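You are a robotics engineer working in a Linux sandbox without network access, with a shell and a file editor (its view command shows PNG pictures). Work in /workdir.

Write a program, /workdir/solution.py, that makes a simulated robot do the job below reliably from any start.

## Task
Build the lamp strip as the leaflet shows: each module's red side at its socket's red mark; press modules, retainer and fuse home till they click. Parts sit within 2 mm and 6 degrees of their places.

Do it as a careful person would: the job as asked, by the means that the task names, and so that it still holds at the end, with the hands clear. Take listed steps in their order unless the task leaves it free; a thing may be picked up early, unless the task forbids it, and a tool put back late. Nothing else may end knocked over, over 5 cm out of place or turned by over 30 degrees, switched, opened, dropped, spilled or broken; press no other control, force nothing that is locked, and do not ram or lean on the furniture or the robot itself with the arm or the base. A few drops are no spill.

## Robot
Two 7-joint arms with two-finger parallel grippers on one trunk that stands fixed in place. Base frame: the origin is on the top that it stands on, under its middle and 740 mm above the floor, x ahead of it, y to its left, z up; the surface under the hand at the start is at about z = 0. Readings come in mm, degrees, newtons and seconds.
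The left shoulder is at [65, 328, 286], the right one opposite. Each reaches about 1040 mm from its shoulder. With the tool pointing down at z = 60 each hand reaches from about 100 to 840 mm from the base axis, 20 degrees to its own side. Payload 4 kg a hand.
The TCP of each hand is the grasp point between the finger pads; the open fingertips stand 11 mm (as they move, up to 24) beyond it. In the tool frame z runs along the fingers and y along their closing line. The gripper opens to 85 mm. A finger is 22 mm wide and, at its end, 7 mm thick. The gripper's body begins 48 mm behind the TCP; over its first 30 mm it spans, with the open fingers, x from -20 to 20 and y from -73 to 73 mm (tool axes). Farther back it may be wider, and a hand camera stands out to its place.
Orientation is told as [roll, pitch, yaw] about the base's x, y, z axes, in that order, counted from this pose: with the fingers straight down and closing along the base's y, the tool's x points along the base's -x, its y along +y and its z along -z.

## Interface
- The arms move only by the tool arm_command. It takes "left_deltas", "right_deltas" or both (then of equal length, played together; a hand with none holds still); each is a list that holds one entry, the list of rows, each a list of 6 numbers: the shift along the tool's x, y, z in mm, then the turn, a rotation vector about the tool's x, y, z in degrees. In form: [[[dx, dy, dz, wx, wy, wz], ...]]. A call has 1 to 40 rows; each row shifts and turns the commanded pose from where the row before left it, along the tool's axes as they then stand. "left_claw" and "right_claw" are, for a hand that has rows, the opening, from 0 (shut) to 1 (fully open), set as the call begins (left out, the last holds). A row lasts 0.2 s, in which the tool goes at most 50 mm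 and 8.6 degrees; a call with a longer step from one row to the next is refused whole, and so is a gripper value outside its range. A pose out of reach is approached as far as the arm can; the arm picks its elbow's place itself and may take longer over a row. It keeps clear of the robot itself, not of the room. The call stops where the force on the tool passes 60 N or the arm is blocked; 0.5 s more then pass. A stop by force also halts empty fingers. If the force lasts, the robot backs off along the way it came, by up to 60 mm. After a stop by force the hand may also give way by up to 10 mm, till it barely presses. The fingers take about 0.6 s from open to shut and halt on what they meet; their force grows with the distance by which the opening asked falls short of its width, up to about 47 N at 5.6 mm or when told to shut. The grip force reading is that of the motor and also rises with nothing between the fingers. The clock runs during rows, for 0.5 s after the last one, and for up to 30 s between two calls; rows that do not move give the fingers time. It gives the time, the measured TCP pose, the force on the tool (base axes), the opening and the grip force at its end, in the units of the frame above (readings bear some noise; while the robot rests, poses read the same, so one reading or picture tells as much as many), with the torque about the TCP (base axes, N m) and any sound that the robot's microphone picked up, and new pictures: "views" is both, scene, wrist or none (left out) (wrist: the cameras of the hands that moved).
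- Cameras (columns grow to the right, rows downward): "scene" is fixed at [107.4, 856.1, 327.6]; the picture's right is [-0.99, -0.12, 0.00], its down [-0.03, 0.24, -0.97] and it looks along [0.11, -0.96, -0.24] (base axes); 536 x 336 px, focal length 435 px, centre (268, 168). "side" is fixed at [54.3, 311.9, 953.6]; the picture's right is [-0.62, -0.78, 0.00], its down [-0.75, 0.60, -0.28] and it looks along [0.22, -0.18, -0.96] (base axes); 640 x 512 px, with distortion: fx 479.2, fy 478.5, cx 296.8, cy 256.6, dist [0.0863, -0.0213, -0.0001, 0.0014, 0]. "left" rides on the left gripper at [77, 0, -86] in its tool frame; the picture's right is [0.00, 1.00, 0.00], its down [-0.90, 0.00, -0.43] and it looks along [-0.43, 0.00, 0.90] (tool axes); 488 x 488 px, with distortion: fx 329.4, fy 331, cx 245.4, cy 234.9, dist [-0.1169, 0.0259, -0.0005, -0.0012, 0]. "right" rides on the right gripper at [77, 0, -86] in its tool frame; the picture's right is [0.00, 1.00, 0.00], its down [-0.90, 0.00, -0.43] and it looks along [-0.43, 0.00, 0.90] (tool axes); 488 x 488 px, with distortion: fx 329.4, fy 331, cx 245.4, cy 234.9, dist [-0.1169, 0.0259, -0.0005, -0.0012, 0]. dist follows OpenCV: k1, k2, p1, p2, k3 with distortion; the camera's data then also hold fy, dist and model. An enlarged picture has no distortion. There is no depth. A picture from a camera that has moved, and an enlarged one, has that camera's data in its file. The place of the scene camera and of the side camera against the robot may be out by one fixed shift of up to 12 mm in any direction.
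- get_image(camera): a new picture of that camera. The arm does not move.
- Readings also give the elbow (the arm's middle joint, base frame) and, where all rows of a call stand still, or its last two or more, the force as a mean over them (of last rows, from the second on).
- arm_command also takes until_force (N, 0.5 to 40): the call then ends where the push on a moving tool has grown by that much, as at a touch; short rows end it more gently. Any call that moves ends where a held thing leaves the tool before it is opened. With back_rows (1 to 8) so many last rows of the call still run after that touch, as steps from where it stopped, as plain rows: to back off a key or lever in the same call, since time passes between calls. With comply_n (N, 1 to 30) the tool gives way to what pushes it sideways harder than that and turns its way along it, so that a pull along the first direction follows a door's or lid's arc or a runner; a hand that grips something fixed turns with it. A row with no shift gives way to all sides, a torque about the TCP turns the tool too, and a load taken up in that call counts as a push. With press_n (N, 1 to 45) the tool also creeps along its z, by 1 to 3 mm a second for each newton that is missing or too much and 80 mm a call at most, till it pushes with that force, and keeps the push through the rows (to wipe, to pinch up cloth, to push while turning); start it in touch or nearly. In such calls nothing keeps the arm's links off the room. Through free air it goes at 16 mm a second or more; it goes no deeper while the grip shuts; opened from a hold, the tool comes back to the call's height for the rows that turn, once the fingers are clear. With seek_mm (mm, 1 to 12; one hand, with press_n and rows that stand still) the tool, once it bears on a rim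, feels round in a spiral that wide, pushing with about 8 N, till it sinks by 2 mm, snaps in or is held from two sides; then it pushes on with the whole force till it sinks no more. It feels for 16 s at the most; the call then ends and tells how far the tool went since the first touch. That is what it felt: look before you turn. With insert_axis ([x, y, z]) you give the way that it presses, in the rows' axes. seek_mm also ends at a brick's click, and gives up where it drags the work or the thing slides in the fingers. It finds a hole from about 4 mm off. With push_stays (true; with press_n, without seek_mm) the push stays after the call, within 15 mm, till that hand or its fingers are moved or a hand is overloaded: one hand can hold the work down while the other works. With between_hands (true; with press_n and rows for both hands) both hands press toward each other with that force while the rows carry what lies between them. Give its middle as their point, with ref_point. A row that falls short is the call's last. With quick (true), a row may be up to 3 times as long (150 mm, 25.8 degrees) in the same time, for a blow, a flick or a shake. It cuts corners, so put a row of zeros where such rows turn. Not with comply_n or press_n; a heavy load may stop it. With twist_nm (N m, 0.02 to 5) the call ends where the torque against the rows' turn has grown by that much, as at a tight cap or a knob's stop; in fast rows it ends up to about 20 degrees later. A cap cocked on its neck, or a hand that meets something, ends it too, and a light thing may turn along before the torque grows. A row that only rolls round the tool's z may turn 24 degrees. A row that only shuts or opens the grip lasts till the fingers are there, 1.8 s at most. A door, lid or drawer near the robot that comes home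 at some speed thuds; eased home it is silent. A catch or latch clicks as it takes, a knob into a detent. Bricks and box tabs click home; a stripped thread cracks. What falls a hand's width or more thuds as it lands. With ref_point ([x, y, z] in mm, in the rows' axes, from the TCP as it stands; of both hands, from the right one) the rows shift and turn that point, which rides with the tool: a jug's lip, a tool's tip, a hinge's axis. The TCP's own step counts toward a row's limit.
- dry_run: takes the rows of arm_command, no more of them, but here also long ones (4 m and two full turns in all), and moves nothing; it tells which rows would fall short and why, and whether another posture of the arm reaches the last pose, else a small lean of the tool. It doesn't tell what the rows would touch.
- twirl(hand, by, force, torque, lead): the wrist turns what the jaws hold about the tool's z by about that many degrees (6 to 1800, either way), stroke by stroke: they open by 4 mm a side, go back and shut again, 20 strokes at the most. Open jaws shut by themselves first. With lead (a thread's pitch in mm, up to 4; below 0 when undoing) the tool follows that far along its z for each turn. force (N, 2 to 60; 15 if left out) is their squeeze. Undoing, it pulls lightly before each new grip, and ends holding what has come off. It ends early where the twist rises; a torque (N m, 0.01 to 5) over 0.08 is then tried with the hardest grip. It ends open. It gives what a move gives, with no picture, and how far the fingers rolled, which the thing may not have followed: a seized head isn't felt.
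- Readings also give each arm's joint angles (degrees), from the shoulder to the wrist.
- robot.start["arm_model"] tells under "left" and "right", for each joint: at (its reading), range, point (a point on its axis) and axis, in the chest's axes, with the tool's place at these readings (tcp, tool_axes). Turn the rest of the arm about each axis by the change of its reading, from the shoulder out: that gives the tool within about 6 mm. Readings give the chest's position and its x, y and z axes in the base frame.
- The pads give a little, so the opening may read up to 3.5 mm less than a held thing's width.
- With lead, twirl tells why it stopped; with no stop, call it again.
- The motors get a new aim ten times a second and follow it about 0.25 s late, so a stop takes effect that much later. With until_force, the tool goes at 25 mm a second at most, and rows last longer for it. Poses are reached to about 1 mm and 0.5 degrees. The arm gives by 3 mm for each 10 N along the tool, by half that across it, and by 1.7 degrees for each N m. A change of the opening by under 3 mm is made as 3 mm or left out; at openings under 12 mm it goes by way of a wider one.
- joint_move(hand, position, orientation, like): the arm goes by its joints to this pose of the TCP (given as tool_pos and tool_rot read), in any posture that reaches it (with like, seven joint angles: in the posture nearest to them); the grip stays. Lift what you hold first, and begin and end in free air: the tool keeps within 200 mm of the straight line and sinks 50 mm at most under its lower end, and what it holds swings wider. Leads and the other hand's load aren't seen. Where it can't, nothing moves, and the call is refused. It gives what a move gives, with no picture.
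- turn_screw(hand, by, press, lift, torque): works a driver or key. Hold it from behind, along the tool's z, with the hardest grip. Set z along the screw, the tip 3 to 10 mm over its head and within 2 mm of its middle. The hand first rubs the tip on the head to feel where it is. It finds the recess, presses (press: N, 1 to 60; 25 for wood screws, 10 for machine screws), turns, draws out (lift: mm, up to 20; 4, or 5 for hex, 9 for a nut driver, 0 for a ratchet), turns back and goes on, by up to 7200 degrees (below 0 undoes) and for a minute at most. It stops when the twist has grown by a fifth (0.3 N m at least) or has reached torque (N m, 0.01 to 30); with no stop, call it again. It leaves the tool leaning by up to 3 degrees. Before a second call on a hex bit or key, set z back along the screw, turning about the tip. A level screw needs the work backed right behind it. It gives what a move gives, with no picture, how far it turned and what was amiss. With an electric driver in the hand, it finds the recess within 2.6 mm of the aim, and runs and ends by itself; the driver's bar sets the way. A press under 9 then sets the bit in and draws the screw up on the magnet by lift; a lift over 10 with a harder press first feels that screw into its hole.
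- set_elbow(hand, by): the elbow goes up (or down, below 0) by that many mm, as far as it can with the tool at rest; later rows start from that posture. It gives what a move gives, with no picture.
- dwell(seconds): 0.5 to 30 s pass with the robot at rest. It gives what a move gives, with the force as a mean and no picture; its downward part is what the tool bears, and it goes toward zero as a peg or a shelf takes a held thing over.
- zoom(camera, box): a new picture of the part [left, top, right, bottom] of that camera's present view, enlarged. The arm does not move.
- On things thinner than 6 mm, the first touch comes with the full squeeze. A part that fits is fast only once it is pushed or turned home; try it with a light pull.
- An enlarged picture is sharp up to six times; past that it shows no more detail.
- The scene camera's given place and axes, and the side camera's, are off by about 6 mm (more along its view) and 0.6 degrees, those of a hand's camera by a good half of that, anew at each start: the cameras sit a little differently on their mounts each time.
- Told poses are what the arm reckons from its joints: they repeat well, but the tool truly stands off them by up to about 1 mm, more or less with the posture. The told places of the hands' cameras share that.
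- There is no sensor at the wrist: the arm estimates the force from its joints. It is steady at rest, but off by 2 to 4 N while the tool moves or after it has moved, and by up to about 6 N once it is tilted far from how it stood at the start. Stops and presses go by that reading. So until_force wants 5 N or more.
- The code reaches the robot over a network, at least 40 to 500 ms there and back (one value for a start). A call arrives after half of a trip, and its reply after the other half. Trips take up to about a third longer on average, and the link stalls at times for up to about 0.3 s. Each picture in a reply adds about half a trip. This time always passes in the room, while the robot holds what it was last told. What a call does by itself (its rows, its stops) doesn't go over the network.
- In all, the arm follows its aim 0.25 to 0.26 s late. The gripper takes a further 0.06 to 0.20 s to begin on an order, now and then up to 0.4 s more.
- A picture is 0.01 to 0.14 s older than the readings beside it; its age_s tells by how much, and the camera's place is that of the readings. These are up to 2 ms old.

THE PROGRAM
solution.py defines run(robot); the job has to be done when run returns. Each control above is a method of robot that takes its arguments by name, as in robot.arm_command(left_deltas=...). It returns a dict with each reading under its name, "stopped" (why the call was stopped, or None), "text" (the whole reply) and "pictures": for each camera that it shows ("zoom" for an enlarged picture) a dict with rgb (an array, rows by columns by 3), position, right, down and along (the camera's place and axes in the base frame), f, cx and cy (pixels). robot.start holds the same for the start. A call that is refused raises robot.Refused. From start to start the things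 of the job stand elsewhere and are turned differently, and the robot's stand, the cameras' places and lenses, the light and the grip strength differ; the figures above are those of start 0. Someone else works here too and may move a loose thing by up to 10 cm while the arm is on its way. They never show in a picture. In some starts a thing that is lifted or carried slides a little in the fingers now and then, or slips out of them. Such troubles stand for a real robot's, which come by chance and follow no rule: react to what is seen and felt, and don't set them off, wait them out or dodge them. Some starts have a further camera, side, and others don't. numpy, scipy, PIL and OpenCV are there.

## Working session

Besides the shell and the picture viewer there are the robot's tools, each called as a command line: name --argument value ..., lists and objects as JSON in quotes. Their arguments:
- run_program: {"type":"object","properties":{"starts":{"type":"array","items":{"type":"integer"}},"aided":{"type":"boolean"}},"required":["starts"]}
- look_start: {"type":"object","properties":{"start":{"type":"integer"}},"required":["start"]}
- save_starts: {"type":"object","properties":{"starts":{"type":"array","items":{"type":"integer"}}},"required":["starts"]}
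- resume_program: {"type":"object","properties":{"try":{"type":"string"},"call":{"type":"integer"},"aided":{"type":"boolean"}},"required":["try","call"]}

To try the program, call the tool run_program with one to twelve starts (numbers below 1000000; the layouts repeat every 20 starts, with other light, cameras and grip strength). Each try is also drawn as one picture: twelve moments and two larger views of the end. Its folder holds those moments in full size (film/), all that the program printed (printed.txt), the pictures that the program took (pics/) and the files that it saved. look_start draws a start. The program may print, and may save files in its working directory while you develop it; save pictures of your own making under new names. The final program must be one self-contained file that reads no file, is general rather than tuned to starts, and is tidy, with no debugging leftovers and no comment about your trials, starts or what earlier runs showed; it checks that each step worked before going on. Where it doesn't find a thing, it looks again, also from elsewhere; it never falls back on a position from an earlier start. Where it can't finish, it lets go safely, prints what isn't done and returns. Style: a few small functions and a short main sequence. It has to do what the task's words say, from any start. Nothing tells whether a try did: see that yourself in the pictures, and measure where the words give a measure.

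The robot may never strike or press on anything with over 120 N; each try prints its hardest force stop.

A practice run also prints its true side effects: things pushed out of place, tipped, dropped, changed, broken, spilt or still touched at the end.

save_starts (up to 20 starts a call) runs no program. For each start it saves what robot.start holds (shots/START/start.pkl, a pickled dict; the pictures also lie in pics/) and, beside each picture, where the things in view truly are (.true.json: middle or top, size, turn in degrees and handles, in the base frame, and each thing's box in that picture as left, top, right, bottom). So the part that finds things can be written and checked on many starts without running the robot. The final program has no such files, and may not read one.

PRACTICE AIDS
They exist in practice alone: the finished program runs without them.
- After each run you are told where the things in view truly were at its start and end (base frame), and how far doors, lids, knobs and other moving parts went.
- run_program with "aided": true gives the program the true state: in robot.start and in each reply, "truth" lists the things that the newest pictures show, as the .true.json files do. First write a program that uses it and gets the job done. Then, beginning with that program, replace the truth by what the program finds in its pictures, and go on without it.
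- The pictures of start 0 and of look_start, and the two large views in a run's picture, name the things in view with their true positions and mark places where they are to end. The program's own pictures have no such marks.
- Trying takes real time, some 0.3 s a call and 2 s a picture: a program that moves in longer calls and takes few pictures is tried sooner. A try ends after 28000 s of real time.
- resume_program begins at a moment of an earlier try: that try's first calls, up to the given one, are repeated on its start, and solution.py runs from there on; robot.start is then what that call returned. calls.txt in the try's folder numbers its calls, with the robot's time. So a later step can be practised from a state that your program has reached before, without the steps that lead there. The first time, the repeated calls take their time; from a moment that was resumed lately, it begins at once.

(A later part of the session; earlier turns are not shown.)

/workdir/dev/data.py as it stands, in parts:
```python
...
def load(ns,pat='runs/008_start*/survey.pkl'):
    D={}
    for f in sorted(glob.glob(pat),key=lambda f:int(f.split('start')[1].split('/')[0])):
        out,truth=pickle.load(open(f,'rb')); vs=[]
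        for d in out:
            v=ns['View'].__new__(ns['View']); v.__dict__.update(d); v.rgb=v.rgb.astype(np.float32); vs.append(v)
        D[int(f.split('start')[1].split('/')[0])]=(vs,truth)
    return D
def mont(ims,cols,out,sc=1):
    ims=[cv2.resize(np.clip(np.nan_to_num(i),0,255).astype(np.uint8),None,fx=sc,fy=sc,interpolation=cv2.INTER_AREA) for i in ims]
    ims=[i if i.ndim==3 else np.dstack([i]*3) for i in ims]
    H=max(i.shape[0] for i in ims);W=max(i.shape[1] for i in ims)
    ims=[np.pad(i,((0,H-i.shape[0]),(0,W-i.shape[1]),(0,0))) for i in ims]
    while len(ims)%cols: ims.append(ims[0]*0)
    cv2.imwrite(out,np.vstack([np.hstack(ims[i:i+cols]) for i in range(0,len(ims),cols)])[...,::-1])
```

View /tmp/a.png

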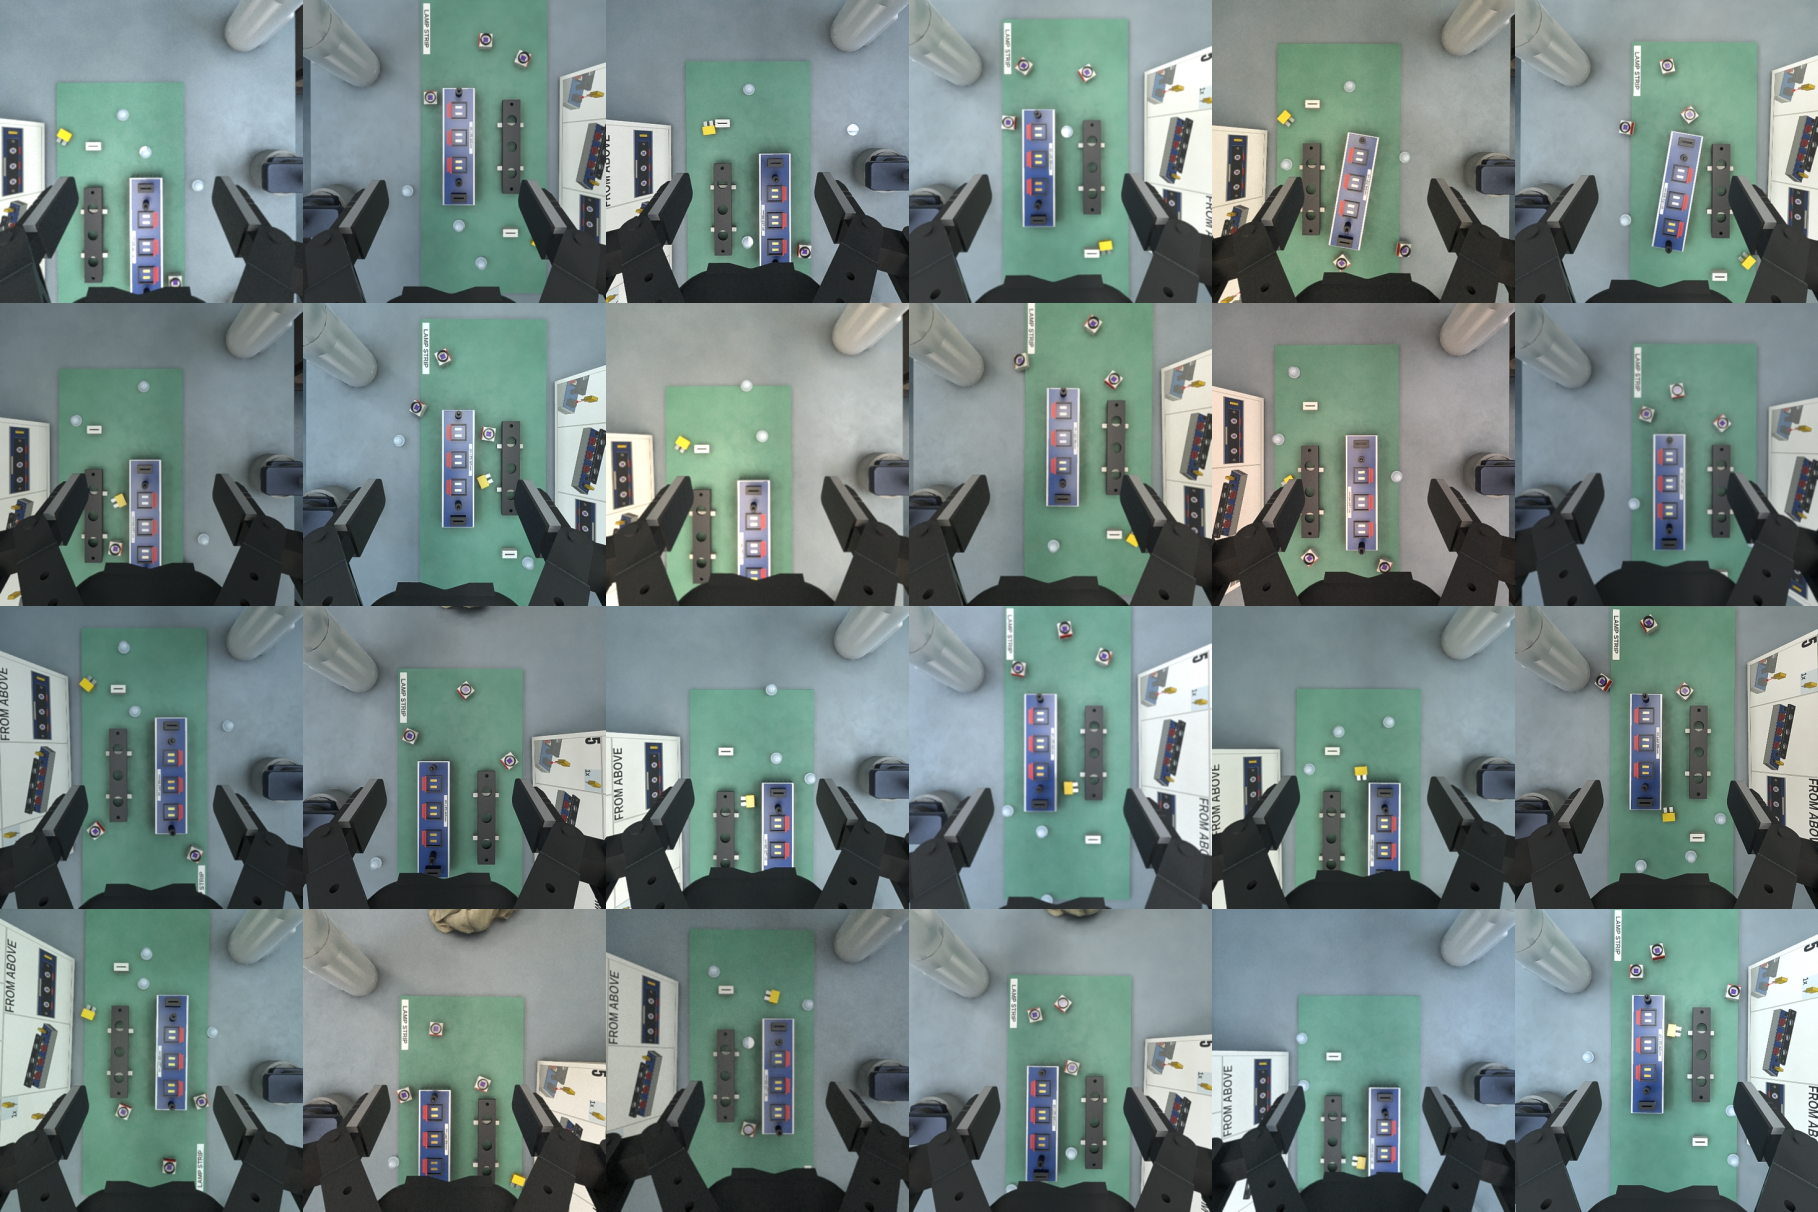

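View /tmp/b.png

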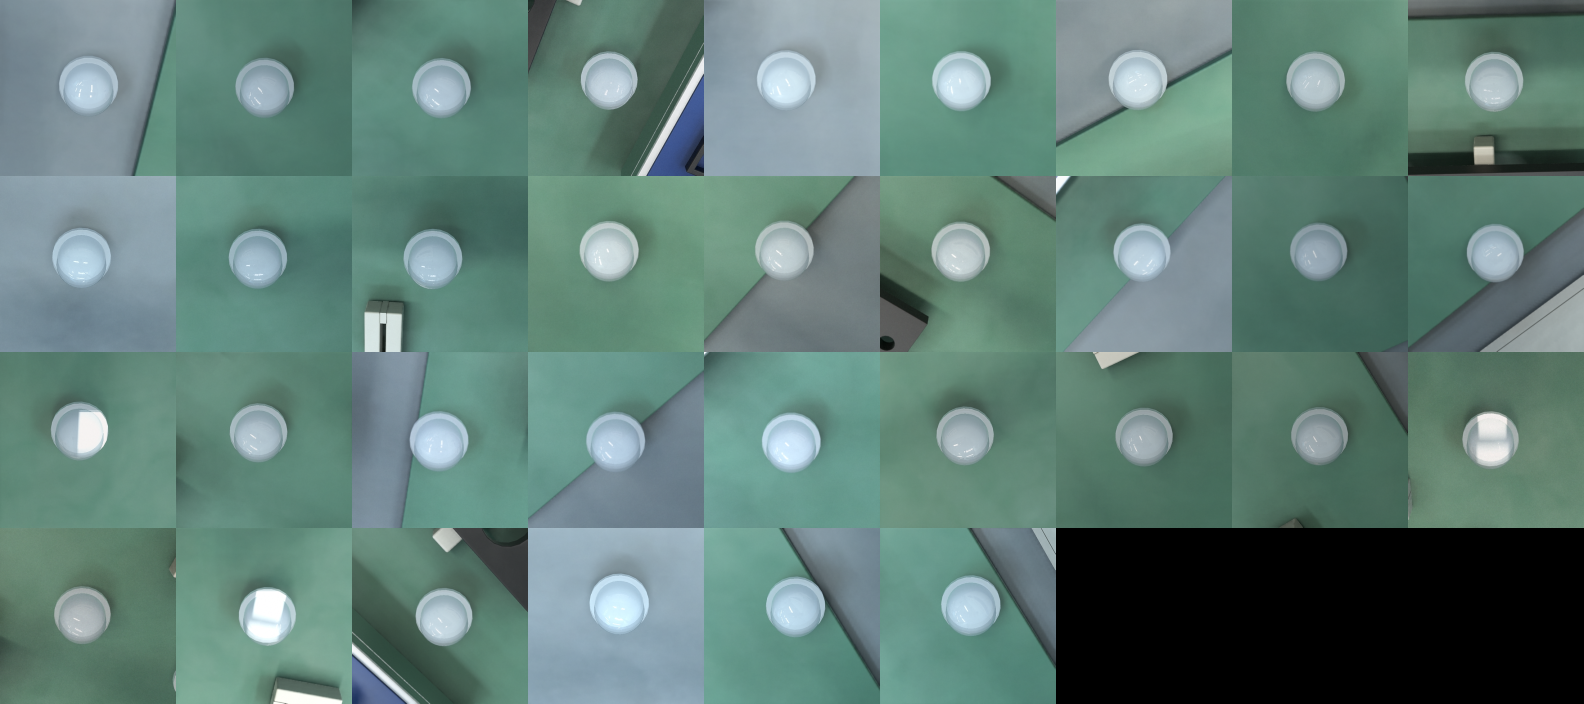

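```bash
cd /workdir && ls -la . dev && cat dev/p1_arm.py
```

```text
.:
total 40
drwxr-xr-x  7 agent agent  4096 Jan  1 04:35 .
drwxr-xr-x 22 root  root   4096 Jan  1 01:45 ..
drwxr-xr-x  2 agent agent  4096 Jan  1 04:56 dev
drwxr-xr-x  2 agent agent  4096 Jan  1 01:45 pics
drwxr-xr-x 21 agent agent  4096 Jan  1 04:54 runs
drwxr-xr-x 22 agent agent  4096 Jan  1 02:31 shots
-rw-r--r--  1 agent agent 10647 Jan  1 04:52 solution.py
drwxr-xr-x  3 agent agent  4096 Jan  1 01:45 start0

dev:
total 60
drwxr-xr-x 2 agent agent 4096 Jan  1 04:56 .
drwxr-xr-x 7 agent agent 4096 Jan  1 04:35 ..
-rw-r--r-- 1 agent agent  950 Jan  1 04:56 data.py
-rw-r--r-- 1 agent agent 2078 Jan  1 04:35 lib0.py
-rw-r--r-- 1 agent agent  599 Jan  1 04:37 mont.py
-rw-r--r-- 1 agent agent 8694 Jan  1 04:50 p1_arm.py
-rw-r--r-- 1 agent agent  329 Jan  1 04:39 t1.py
-rw-r--r-- 1 agent agent 1268 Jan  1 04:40 t2.py
-rw-r--r-- 1 agent agent 3939 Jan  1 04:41 t3.py
-rw-r--r-- 1 agent agent 1247 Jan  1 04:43 t4.py
-rw-r--r-- 1 agent agent 1856 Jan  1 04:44 t5.py
-rw-r--r-- 1 agent agent 2640 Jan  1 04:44 t6.py
"""Builds the lamp strip: three modules, three lenses, the retainer, the fuse.

Lengths are in mm, angles in degrees; a pose is a 4 x 4 matrix in the base frame.
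"""
import itertools

import cv2
import numpy as np
from numpy.linalg import inv, norm
from scipy import ndimage
from scipy.optimize import least_squares
from scipy.spatial.transform import Rotation


class Trouble(Exception):
    """A step did not work out."""


# ---------------------------------------------------------------- poses

def frame(shift=(0, 0, 0), turn=(0, 0, 0)):
    pose = np.eye(4)
    pose[:3, :3] = Rotation.from_rotvec(turn, degrees=True).as_matrix()
    pose[:3, 3] = shift
    return pose


def level(x, y, z, yaw=0):
    return frame((x, y, z), (0, 0, yaw))


def raised(pose, by):
    return level(0, 0, by) @ pose


def apply(pose, points):
    return np.asarray(points, float) @ pose[:3, :3].T + pose[:3, 3]


def turn_of(pose):
    return Rotation.from_matrix(pose[:3, :3]).as_rotvec(degrees=True)


def heading(vector):
    return np.degrees(np.arctan2(vector[1], vector[0]))


def wrap(angle):
    return (angle + 180) % 360 - 180


def pointing_down(position, yaw, lean=0):
    """Tool pose with its camera side toward yaw; lean swings the fingertips toward that side."""
    return level(*position, yaw) @ frame(turn=(0, -lean, 0)) @ frame(turn=(180, 0, 0))


def rows_between(start, goal, step, turn_step):
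    """Rows that take the tool straight from start to goal."""
    change = inv(start) @ goal
    shift, turn = change[:3, 3], turn_of(change)
    count = int(np.ceil(max(norm(shift) / step, norm(turn) / turn_step, 1e-3)))
    return [np.r_[apply(frame(turn=-turn * i / count), shift), turn].__truediv__(count).tolist()
            for i in range(count)]


# ---------------------------------------------------------------- arms

UPPER_ARM, FOREARM, WRIST_TO_TCP = 420.8, 314.4, 309.5
TOOL_TO_CAMERA = frame((77, 0, -86), (0, -25.5, 0)) @ level(0, 0, 0, 90)
PICTURE = 488
TRAVEL_Z = 135
STILL = [0.0] * 6


class View:
    """An enlarged picture of a hand camera, with the poses of camera and tool."""

    def __init__(self, picture, mount):
        self.rgb = picture['rgb'].astype(np.float32)
        self.told = frame(picture['position'])
        axes = np.c_[picture['right'], picture['down'], picture['along']]
        self.told[:3, :3] = Rotation.from_matrix(axes).as_matrix()
        self.tool = self.told @ inv(TOOL_TO_CAMERA)
        self.camera = self.told @ mount
        self.focal = picture['f']
        self.centre = np.array([picture['cx'], picture['cy']]) - 0.5

    def project(self, points):
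        seen = apply(inv(self.camera), points)
        return seen[..., :2] / np.maximum(seen[..., 2:], 1) * self.focal + self.centre

    def colours(self, pixels):
        """Colours at these pixels; NaN outside the picture."""
        where = [pixels[..., 1], pixels[..., 0]]
        return np.stack([ndimage.map_coordinates(self.rgb[..., i], where, order=1, cval=np.nan)
                         for i in range(3)], axis=-1)


class Hand:
    def __init__(self, robot, side):
        self.robot, self.side, self.reply = robot, side, robot.start
        base = robot.start['arm_model'][side]['point'][0]
        self.shoulder = np.add([base[0], base[1], 0], robot.start['chest position'])
        self.outward = 1 if side == 'left' else -1
        self.mount = np.eye(4)

    def reading(self, name):
        return self.reply[f'{self.side}_{name}']

    @property
    def pose(self):
        pose = frame(self.reading('tool_pos'))
        pose[:3, :3] = Rotation.from_euler('xyz', self.reading('tool_rot'), degrees=True).as_matrix()
        return pose @ frame(turn=(0, 180, 0))

    def joints(self, pose):
        """Joint angles for a pose with the elbow straight up, or None out of reach."""
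        reach = pose[:3, 3] - WRIST_TO_TCP * pose[:3, 2] - self.shoulder
        far = norm(reach)
        if not 252 < far < 722:
            return None
        elbow = np.arccos((far ** 2 - UPPER_ARM ** 2 - FOREARM ** 2) / (2 * UPPER_ARM * FOREARM))
        lift = np.arccos(reach[2] / far) - np.arcsin(FOREARM * np.sin(elbow) / far)
        forearm = Rotation.from_euler('ZY', [np.radians(heading(reach)), lift + elbow]).as_matrix()
        wrist = Rotation.from_matrix(forearm.T @ pose[:3, :3] * [-1, -1, 1])
        twist, bend, roll = wrist.as_euler('ZYZ', degrees=True)
        if abs(twist) > 90:
            twist, bend, roll = wrap(twist + 180), -bend, wrap(roll + 180)
        sign = self.outward
        return [-sign * heading(reach), np.degrees(lift), 0, np.degrees(elbow), sign * twist, bend, sign * roll]

    def bearing(self, position):
        return heading(position[:2] - self.shoulder[:2])

    def roll(self, pose):
        """How far the camera side is turned from pointing away from the shoulder."""
        return wrap(heading(pose[:3, 1]) + 90 - self.bearing(pose[:3, 3]))

    def route(self, start, goal):
        """Poses from start to goal, over the things on the table and clear of the wrist's stop."""
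        ends = [raised(pose, max(0, TRAVEL_Z - pose[2, 3])) for pose in (start, goal)]
        rolls = [self.roll(pose) for pose in ends]
        between = []
        if norm(ends[0][:3, 3] - ends[1][:3, 3]) > 150 or abs(rolls[0] - rolls[1]) > 90:
            for share in (1 / 3, 2 / 3):
                position = ends[0][:3, 3] * (1 - share) + ends[1][:3, 3] * share
                out = position[:2] - self.shoulder[:2]
                position[:2] += out * (np.clip(norm(out), 290, 660) / norm(out) - 1)
                yaw = self.bearing(position) + rolls[0] * (1 - share) + rolls[1] * share
                between.append(pointing_down(position, yaw))
        return [ends[0], *between, ends[1], goal]

    def rows(self, poses, step=35, turn_step=8):
        poses = [self.pose, *poses]
        return [row for a, b in zip(poses, poses[1:]) if not np.allclose(a, b, atol=1e-4)
                for row in rows_between(a, b, step, turn_step)]

    def can_follow(self, poses):
        rows = self.rows(poses, 300, 90)
        try:
            return 'fall short' not in self.robot.dry_run(**{f'{self.side}_deltas': [rows]})['text']
        except self.robot.Refused:
            return False

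    def command(self, rows, gap=None, **options):
        if gap is not None:
            options[f'{self.side}_claw'] = float(np.clip(gap / 85, 0, 1))
        self.reply = self.robot.arm_command(**{f'{self.side}_deltas': [rows]}, **options)
        return self.reply

    def move(self, *poses, step=35, **options):
        """Goes through the poses; says whether it came to the last one unhindered."""
        rows = self.rows(poses, step) or [STILL]
        for first in range(0, len(rows), 40):
            if self.command(rows[first:first + 40], **options)['stopped']:
                return False
        miss = inv(poses[-1]) @ self.pose
        return norm(miss[:3, 3]) < 5 and norm(turn_of(miss)) < 3

    def travel(self, goal, **options):
        if not self.move(*self.route(self.pose, goal), **options):
            raise Trouble(f'the {self.side} hand did not arrive ({self.reply["stopped"]})')

    def park(self):
        place = self.shoulder + [230, 300 * self.outward, 0]
        self.travel(pointing_down((*place[:2], 230), self.bearing(place)))

    def unfold(self):
        """Goes high up and there into the posture with the elbow straight up."""
        high = raised(self.pose, 380 - self.pose[2, 3])
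        self.move(high)
        place = self.shoulder + [380, 0, 0]
        goal = pointing_down((*place[:2], 380), np.sign(self.roll(high)) * 90)
        angles = Rotation.from_matrix((goal @ frame(turn=(0, 180, 0)))[:3, :3]).as_euler('xyz', degrees=True)
        self.reply = self.robot.joint_move(hand=self.side, position=goal[:3, 3].tolist(),
                                           orientation=angles.tolist(), like=[float(a) for a in self.joints(goal)])

    def zoom(self, box=(0, 0, PICTURE, PICTURE)):
        reply = self.robot.zoom(camera=self.side, box=[int(edge) for edge in box])
        return View(reply['pictures']['zoom'], self.mount)

    def look(self, point, radius):
        """A picture of what lies within radius of a point."""
        lens = self.robot.start['pictures'][self.side]
        seen = apply(inv(self.pose @ TOOL_TO_CAMERA @ self.mount), point)
        slope = seen[:2] / seen[2]
        pixel = lens['f'] * slope * (1 + lens['dist'][0] * slope @ slope) + [lens['cx'], lens['cy']]
        half = np.clip(lens['f'] * radius / seen[2], PICTURE / 12, PICTURE / 2)
        pixel = np.clip(pixel, half, PICTURE - half)
        return self.zoom([*(pixel - half), *(pixel + half)])
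```

```bash
cd /workdir && cat dev/data.py dev/t3.py dev/t5.py; diff <(cat dev/p1_arm.py) solution.py
```

```text
import pickle, glob, numpy as np, cv2
def load(ns,pat='runs/008_start*/survey.pkl'):
    D={}
    for f in sorted(glob.glob(pat),key=lambda f:int(f.split('start')[1].split('/')[0])):
        out,truth=pickle.load(open(f,'rb')); vs=[]
        for d in out:
            v=ns['View'].__new__(ns['View']); v.__dict__.update(d); v.rgb=v.rgb.astype(np.float32); vs.append(v)
        D[int(f.split('start')[1].split('/')[0])]=(vs,truth)
    return D
def mont(ims,cols,out,sc=1):
    ims=[cv2.resize(np.clip(np.nan_to_num(i),0,255).astype(np.uint8),None,fx=sc,fy=sc,interpolation=cv2.INTER_AREA) for i in ims]
    ims=[i if i.ndim==3 else np.dstack([i]*3) for i in ims]
    H=max(i.shape[0] for i in ims);W=max(i.shape[1] for i in ims)
    ims=[np.pad(i,((0,H-i.shape[0]),(0,W-i.shape[1]),(0,0))) for i in ims]
    while len(ims)%cols: ims.append(ims[0]*0)
    cv2.imwrite(out,np.vstack([np.hstack(ims[i:i+cols]) for i in range(0,len(ims),cols)])[...,::-1])
import pickle, numpy as np, cv2
from scipy.spatial.transform import Rotation as Rot
from scipy.optimize import least_squares
from scipy.ndimage import map_coordinates, gaussian_filter1d
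np.set_printoptions(suppress=True,precision=2,linewidth=170)
S=pickle.load(open('runs/004_start0/explore0.pkl','rb'))
def T(p=(0,0,0),w=(0,0,0)):
    M=np.eye(4);M[:3,:3]=Rot.from_rotvec(np.radians(w)).as_matrix();M[:3,3]=p;return M
def camT(c):
    M=np.eye(4);M[:3,:3]=Rot.from_matrix(np.c_[c['right'],c['down'],c['along']]).as_matrix();M[:3,3]=c['position'];return M
def toolT(s):
    M=np.eye(4);M[:3,3],M[:3,:3]=s['pose'];return M
def proj(c,M,P):
    q=P@M[:3,:3].T+M[:3,3];return q[:,:2]/q[:,2:]*c['f']+[c['cx'],c['cy']]
def rect(cx,cy,w,h,z,ch,n=(5,5)):
    out=[]
    for ax,(L,D) in enumerate([(w,h),(h,w)]):
        for sg in(-1,1):
            for t in np.linspace(-L/2+1,L/2-1,n[ax]):
                p=[t,sg*D/2] if ax==0 else [sg*D/2,t]
                nn=[0,sg] if ax==0 else [sg,0]
                out.append([cx+p[0],cy+p[1],z,*nn,0,*ch])
    return out
def model(g):
    m=[]
    for k in(-1,0,1):
        x=g['x0']+k*g['pitch']
        for s in(-1,1): m+=rect(x+s*g['padx'],g['pady'],g['padw'],g['padh'],0,(.5,.5,-1),(3,6))
        m+=rect(x,g['redy'],g['redw'],g['redh'],0,(1,0,-1),(8,3))
    m+=rect(g['labx'],g['laby'],g['labw'],g['labh'],0,(.6,.4,0),(12,3))
    m+=rect(0,0,g['bw'],g['bh'],0,(-.6,-.4,0),(30,10))
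    return np.array(m)
G=dict(x0=-20,pitch=60,padx=7,pady=0,padw=5,padh=14,redy=-22.5,redw=30,redh=6,labx=-20,laby=27.5,labw=70,labh=7,bw=256,bh=67)
def find(c,M,m,rng):
    P=m[:,:3];u=proj(c,M,P);tg=np.cross(m[:,3:6],[0,0,1])
    t=proj(c,M,P+tg*.1)-u;t/=np.linalg.norm(t,axis=1)[:,None];n=t[:,::-1]*[1,-1]
    d=proj(c,M,P+m[:,3:6]*.1)-u;sc=(d*n).sum(1);n*=np.sign(sc)[:,None];sc=abs(sc)*10
    r=max(3,int(rng*np.median(sc)));k=np.arange(-r,r+.1,.5)
    q=u[:,None,None]+n[:,None,None]*k[None,:,None,None]+t[:,None,None]*np.arange(-2,3)[None,None,:,None]
    im=c['rgb'].astype(float)
    v=sum(map_coordinates(im[...,j],[q[...,1],q[...,0]],order=1,cval=np.nan).mean(2)*m[:,6+j,None] for j in range(3))
    g=-gaussian_filter1d(v,1.5,order=1,axis=1);ok=np.isfinite(g).all(1);g=np.nan_to_num(g)
    i=g[:,1:-1].argmax(1)+1;a,b,cc=[g[np.arange(len(g)),i+j] for j in(-1,0,1)]
    off=k[i]+.5*.5*(a-cc)/np.minimum(a-2*b+cc,-1e-6)
    ok&=(b>5)&(b>=a)&(b>=cc)
    return u+n*off[:,None],n,ok,sc
if __name__=='__main__':
  groups=[range(3,10),range(10,15),range(15,20)]
  # per-group sink pose in the camera, geometry shared
  keys=[k for k in G if k not in('bw',)]
  sink0=T([245,90,38],[0,0,-90])
  x=np.r_[np.zeros(18),[G[k] for k in keys]]
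  for gi,(a) in enumerate([(-5.7,3.8),(-5,3),(2,4)]): pass
  x[0:3]=[-4,-5,0]; x[6:9]=[-4,-5,0]; x[12:15]=[4,-1,0]
  import sys
  def Ms(x,gi,i): return np.linalg.inv(camT(S[i]['pic']))@sink0@T(x[gi*6:gi*6+3],x[gi*6+3:gi*6+6])
  for it,rng in enumerate([4,3,3,2,1.5,1,1,.7]):
    g=dict(G,**dict(zip(keys,x[18:])));m=model(g)
    obs={i:find(S[i]['pic'],Ms(x,gi,i),m,rng) for gi,gr in enumerate(groups) for i in gr}
    def res(x):
        m=model(dict(G,**dict(zip(keys,x[18:]))));o=[]
        for gi,gr in enumerate(groups):
            for i in gr:
                u,n,ok,sc=obs[i];o.append((((proj(S[i]['pic'],Ms(x,gi,i),m[:,:3])-u)*n).sum(1)/sc)[ok])
        return np.concatenate(o+[(x[18:]-[G[k] for k in keys])*(1 if it<3 else .01)])
    r=least_squares(res,x,loss='cauchy',f_scale=max(.1,rng/6),max_nfev=15);x=r.x
    print(len(r.fun),np.median(abs(r.fun)),x[:18])
  print(dict(zip(keys,x[18:].round(2).tolist())))
  ims=[]
  for gi,gr in enumerate(groups):
    for i in list(gr)[:3:2]:
        im=S[i]['pic']['rgb'].copy()
        for u in proj(S[i]['pic'],Ms(x,gi,i),m[:,:3]): cv2.circle(im,tuple((u*16).astype(int)),10,(0,255,0),-1,cv2.LINE_AA,4)
        ims.append(im)
  cv2.imwrite('/tmp/a.png',np.vstack([np.hstack(ims[::2]),np.hstack(ims[1::2])])[...,::-1])
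import sys; sys.path.insert(0,'dev')
from t3 import *
S=pickle.load(open('runs/005_start0/calib0.pkl','rb'))
X,allobs=pickle.load(open('/tmp/cal.pkl','rb'))
G.update(bh=64,laby=27,x0=-20.3,labx=-20.3)
sink0=T([245,90,38],[0,0,-90])
keys=['x0','bw','bh','laby','redy','labx','padw','padh','redw','redh','labw','labh']
NOM=np.eye(4);NOM[:3,:3]=Rot.from_matrix(np.c_[[0,1,0],[-.9026,0,-.4305],[-.4305,0,.9026]]).as_matrix();NOM[:3,3]=[77,0,-86]
def pc(c,e): 
    k=c['f']/291.2
    return dict(c,f=c['f']*(1+e[2]/100),cx=c['cx']+e[0]+e[3]*k,cy=c['cy']+e[1]+e[4]*k)
for hand in('right','left'):
  idx=[k for k in range(len(X)) if S[2*k]['hand']==hand]
  # intrinsics with free poses
  def res(x):
    m=model(dict(G,**dict(zip(keys,x[5:5+len(keys)]))));o=[]
    for a,k in enumerate(idx):
        y=x[5+len(keys)+6*a:][:6]
        for j,(u,n,ok,sc) in allobs[k].items():
            M=np.linalg.inv(camT(S[j]['pic']))@sink0@T(y[:3],y[3:])
            o.append((((proj(pc(S[j]['pic'],x),M,m[:,:3])-u)*n).sum(1)/sc)[ok])
    return np.concatenate(o)
  r=least_squares(res,np.r_[np.zeros(5),[G[k] for k in keys],np.ravel([X[k] for k in idx])],loss='cauchy',f_scale=.15,max_nfev=12)
  e=r.x[:5];g=dict(G,**dict(zip(keys,r.x[5:5+len(keys)].round(2).tolist())));print(hand,np.median(abs(r.fun)),e,g)
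  Y=r.x[5+len(keys):].reshape(-1,6);print(Y)
  for name,base in(('cam',lambda s:camT(s['pic'])),('tool',lambda s:toolT(s)@NOM)):
    def dev(x):
        o=[]
        for y,k in zip(Y,idx):
            s=S[2*k];M=np.linalg.inv(camT(s['pic']))@sink0@T(y[:3],y[3:])
            W=base(s)@T(x[:3],x[3:6])@M;D=np.linalg.inv(sink0@T(x[6:9],x[9:12]))@W
            o.append(np.r_[D[:3,3],np.degrees(Rot.from_matrix(D[:3,:3]).as_rotvec())])
        return np.array(o)
    r=least_squares(lambda x:(dev(x)*[1,1,1,1,2,3]).ravel(),np.zeros(12));print(name,r.x);print(dev(r.x))
211a212,248
> import pickle
> def run(robot):
>     hands={s:Hand(robot,s) for s in('left','right')}
>     truth={}
>     def tr(r):
>         for t in r.get('truth',[]): truth[(t['name'],tuple(t.get('centre',[])))]=t
>     tr(robot.start)
>     out=[]
>     def keep(h,v,tag,t=None):
>         v.rgb=v.rgb.astype(np.uint8); out.append(dict(v.__dict__,hand=h.side,tag=tag,pose=h.pose,thing=t))
>     for h in hands.values():
>         h.unfold(); h.park()
>     sink=[t for t in truth.values() if 'sink' in t['name']][0]
>     S=level(*sink['centre'][:2],37.6,sink['yaw'])
>     todo=[t for t in truth.values() if any(k in t['name'] for k in('module','frosted','fuse','retainer'))]
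>     rng=np.random.default_rng(int(abs(S[1,3])))
>     for side,y in(('left',-30),('right',110)):
>         h=hands[side]
>         h.travel(pointing_down((290,y,330),-90*h.outward,25.5))
>         keep(h,h.zoom(),'wide')
>         for roll,lean,z in((0,25,170),(-90,0,170),(90,0,150)):
>             c=S[:3,3]; yaw=h.bearing(c)+roll
>             P=pointing_down((c[0],c[1],z),yaw,lean)
>             if h.joints(P) is None or norm((P[:3,3]-WRIST_TO_TCP*P[:3,2]-h.shoulder)[:2])<260: P=pointing_down((c[0],c[1],z),yaw,-15 if roll==0 else 0)
>             try: h.travel(P)
>             except Trouble as e: print(e)
>             keep(h,h.zoom(),'calw'); keep(h,h.look(c,100),'calz')
>         for t in list(todo):
>             c=np.array(t['centre']); r=norm(c[:2]-h.shoulder[:2])
>             if r<230 or r>690 or (side=='left' and c[1]<100 and 'fuse' not in t['name']): continue
>             P=pointing_down((c[0],c[1],TRAVEL_Z),h.bearing(c)+rng.uniform(-130,130))
>             if not h.can_follow(h.route(h.pose,P)): print('no',side,c); continue
>             try: h.travel(P)
>             except Trouble as e: print(e,c); continue
>             keep(h,h.zoom(),'overw',t); keep(h,h.look(c,125 if 'retainer' in t['name'] else 40),'overz',t); todo.remove(t)
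>         h.park()
>     pickle.dump((out,list(truth.values())),open('survey.pkl','wb'))
```

```bash
cd /workdir && cat > /tmp/w.py <<'E'
import sys; sys.path.insert(0,'dev')
import p1_arm, data
D=data.load(vars(p1_arm))
ims=[]
for s in (2,6,15):
    vs,tr=D[s]
    ims+=[v.rgb for v in vs if v.tag=='wide']
data.mont([ims[i] for i in (0,2,4,1,3,5)],3,'/tmp/a.png',1)
for t in D[2][1]: print(t)
E
python3 /tmp/w.py; nproc
```

```text
{'name': 'finned heat sink', 'centre': [245.0, 90.0, 40.0], 'size': [260.0, 72.0, 68.0], 'yaw': -90.0, 'tilt': 0, 'foot_top_z': [6.0, 74.0]}
{'name': 'frosted lens', 'centre': [54.0, -94.0, 13.0], 'size': [27.0, 27.0, 25.0], 'yaw': -40.0, 'tilt': 0, 'foot_top_z': [0.0, 25.0]}
{'name': 'frosted lens', 'centre': [303.0, -190.0, 19.0], 'size': [27.0, 27.0, 25.0], 'yaw': 178.0, 'tilt': 0, 'foot_top_z': [6.0, 31.0]}
{'name': 'frosted lens', 'centre': [309.0, 172.0, 19.0], 'size': [27.0, 27.0, 25.0], 'yaw': -167.0, 'tilt': 0, 'foot_top_z': [6.0, 31.0]}
{'name': 'white lamp module', 'centre': [174.0, 193.0, 16.0], 'size': [30.0, 30.0, 20.0], 'yaw': 85.0, 'tilt': 0, 'foot_top_z': [6.0, 27.0]}
{'name': 'white lamp module', 'centre': [210.0, 323.0, 16.0], 'size': [30.0, 30.0, 20.0], 'yaw': -124.0, 'tilt': 0, 'foot_top_z': [6.0, 27.0]}
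{'name': 'white lamp module', 'centre': [355.0, 307.0, 16.0], 'size': [30.0, 30.0, 20.0], 'yaw': -58.0, 'tilt': 0, 'foot_top_z': [6.0, 27.0]}
{'name': 'black lens retainer', 'centre': [365.0, 90.0, 22.0], 'size': [214.0, 40.0, 8.0], 'yaw': -90.0, 'tilt': 0, 'foot_top_z': [18.0, 26.0]}
{'name': 'yellow blade fuse', 'centre': [399.0, -100.0, 11.0], 'size': [9.0, 29.0, 32.0], 'yaw': -86.0, 'tilt': 90, 'foot_top_z': [6.0, 15.0]}
{'name': 'lamp strip leaflet', 'centre': [589.0, 103.0, 133.0], 'size': [420.0, 193.0, 265.0], 'yaw': -90.0, 'tilt': 0, 'foot_top_z': [0.0, 265.0]}
{'name': 'lamp strip kit board', 'centre': [305.0, 90.0, 10.0], 'size': [700.0, 300.0, 19.0], 'yaw': -90.0, 'tilt': 0, 'foot_top_z': [0.0, 19.0]}
2
```

View /tmp/a.png

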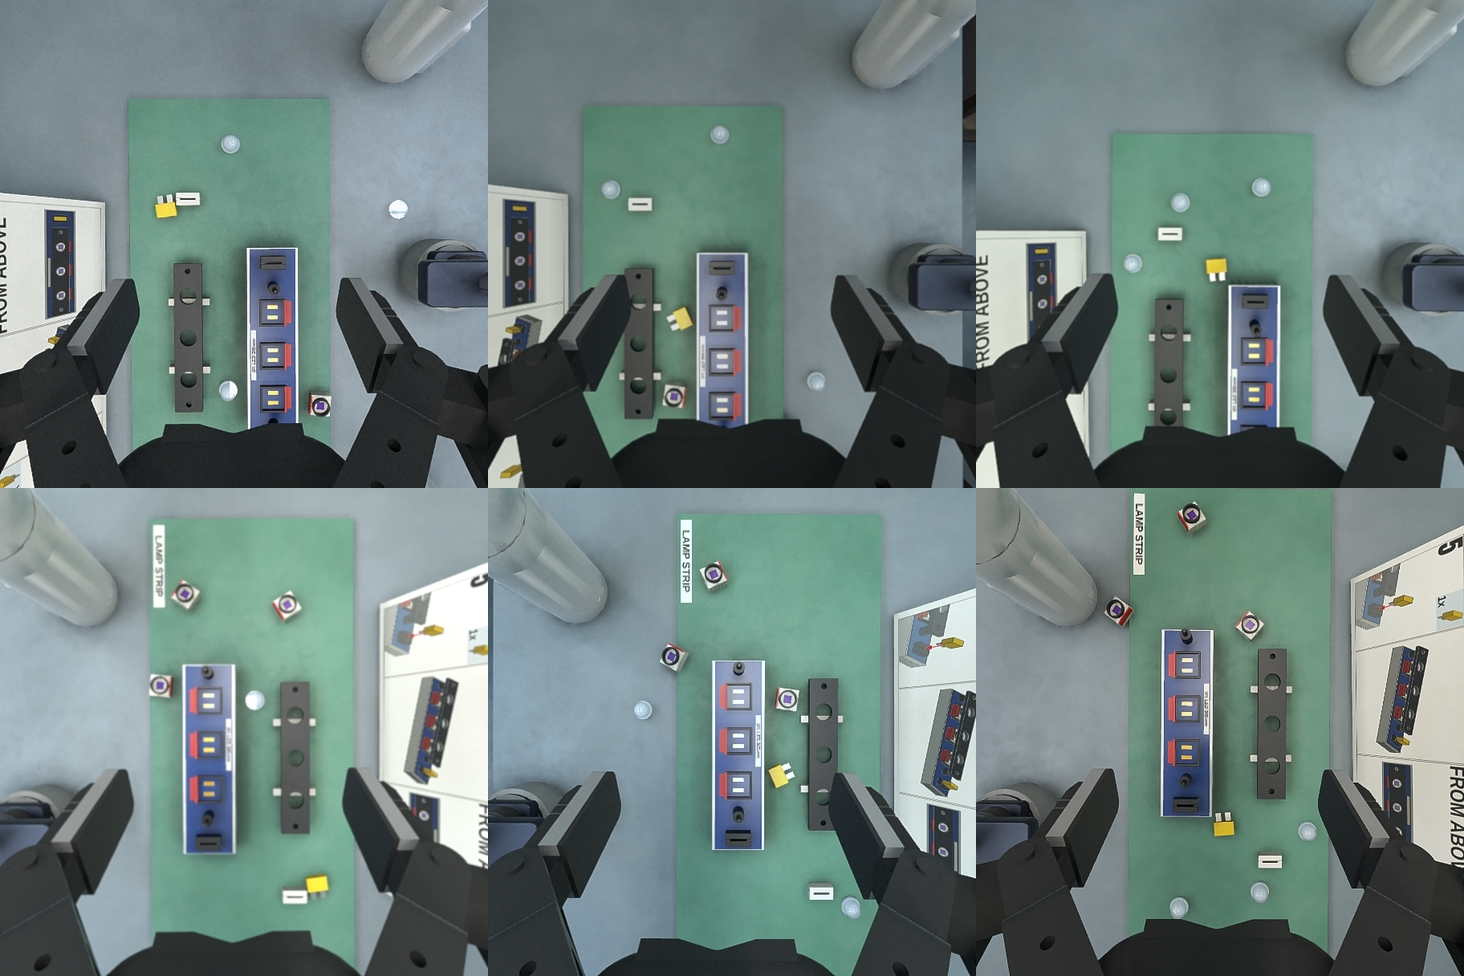

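```bash
cd /workdir && cat > /tmp/w.py <<'E'
import sys; sys.path.insert(0,'dev')
import p1_arm, data
D=data.load(vars(p1_arm))
ims=[]
for key,n in (('module',14),('frosted',14),('fuse',7)):
    l=[v.rgb[70:420,70:420] for s in D for v in D[s][0] if v.tag=='overz' and key in v.thing['name']]
    print(key,len(l))
    ims+=l[::max(1,len(l)//n)][:n]
data.mont(ims,7,'/tmp/a.png',.6)
E
python3 /tmp/w.py
```

```text
module 32
frosted 33
fuse 12
```

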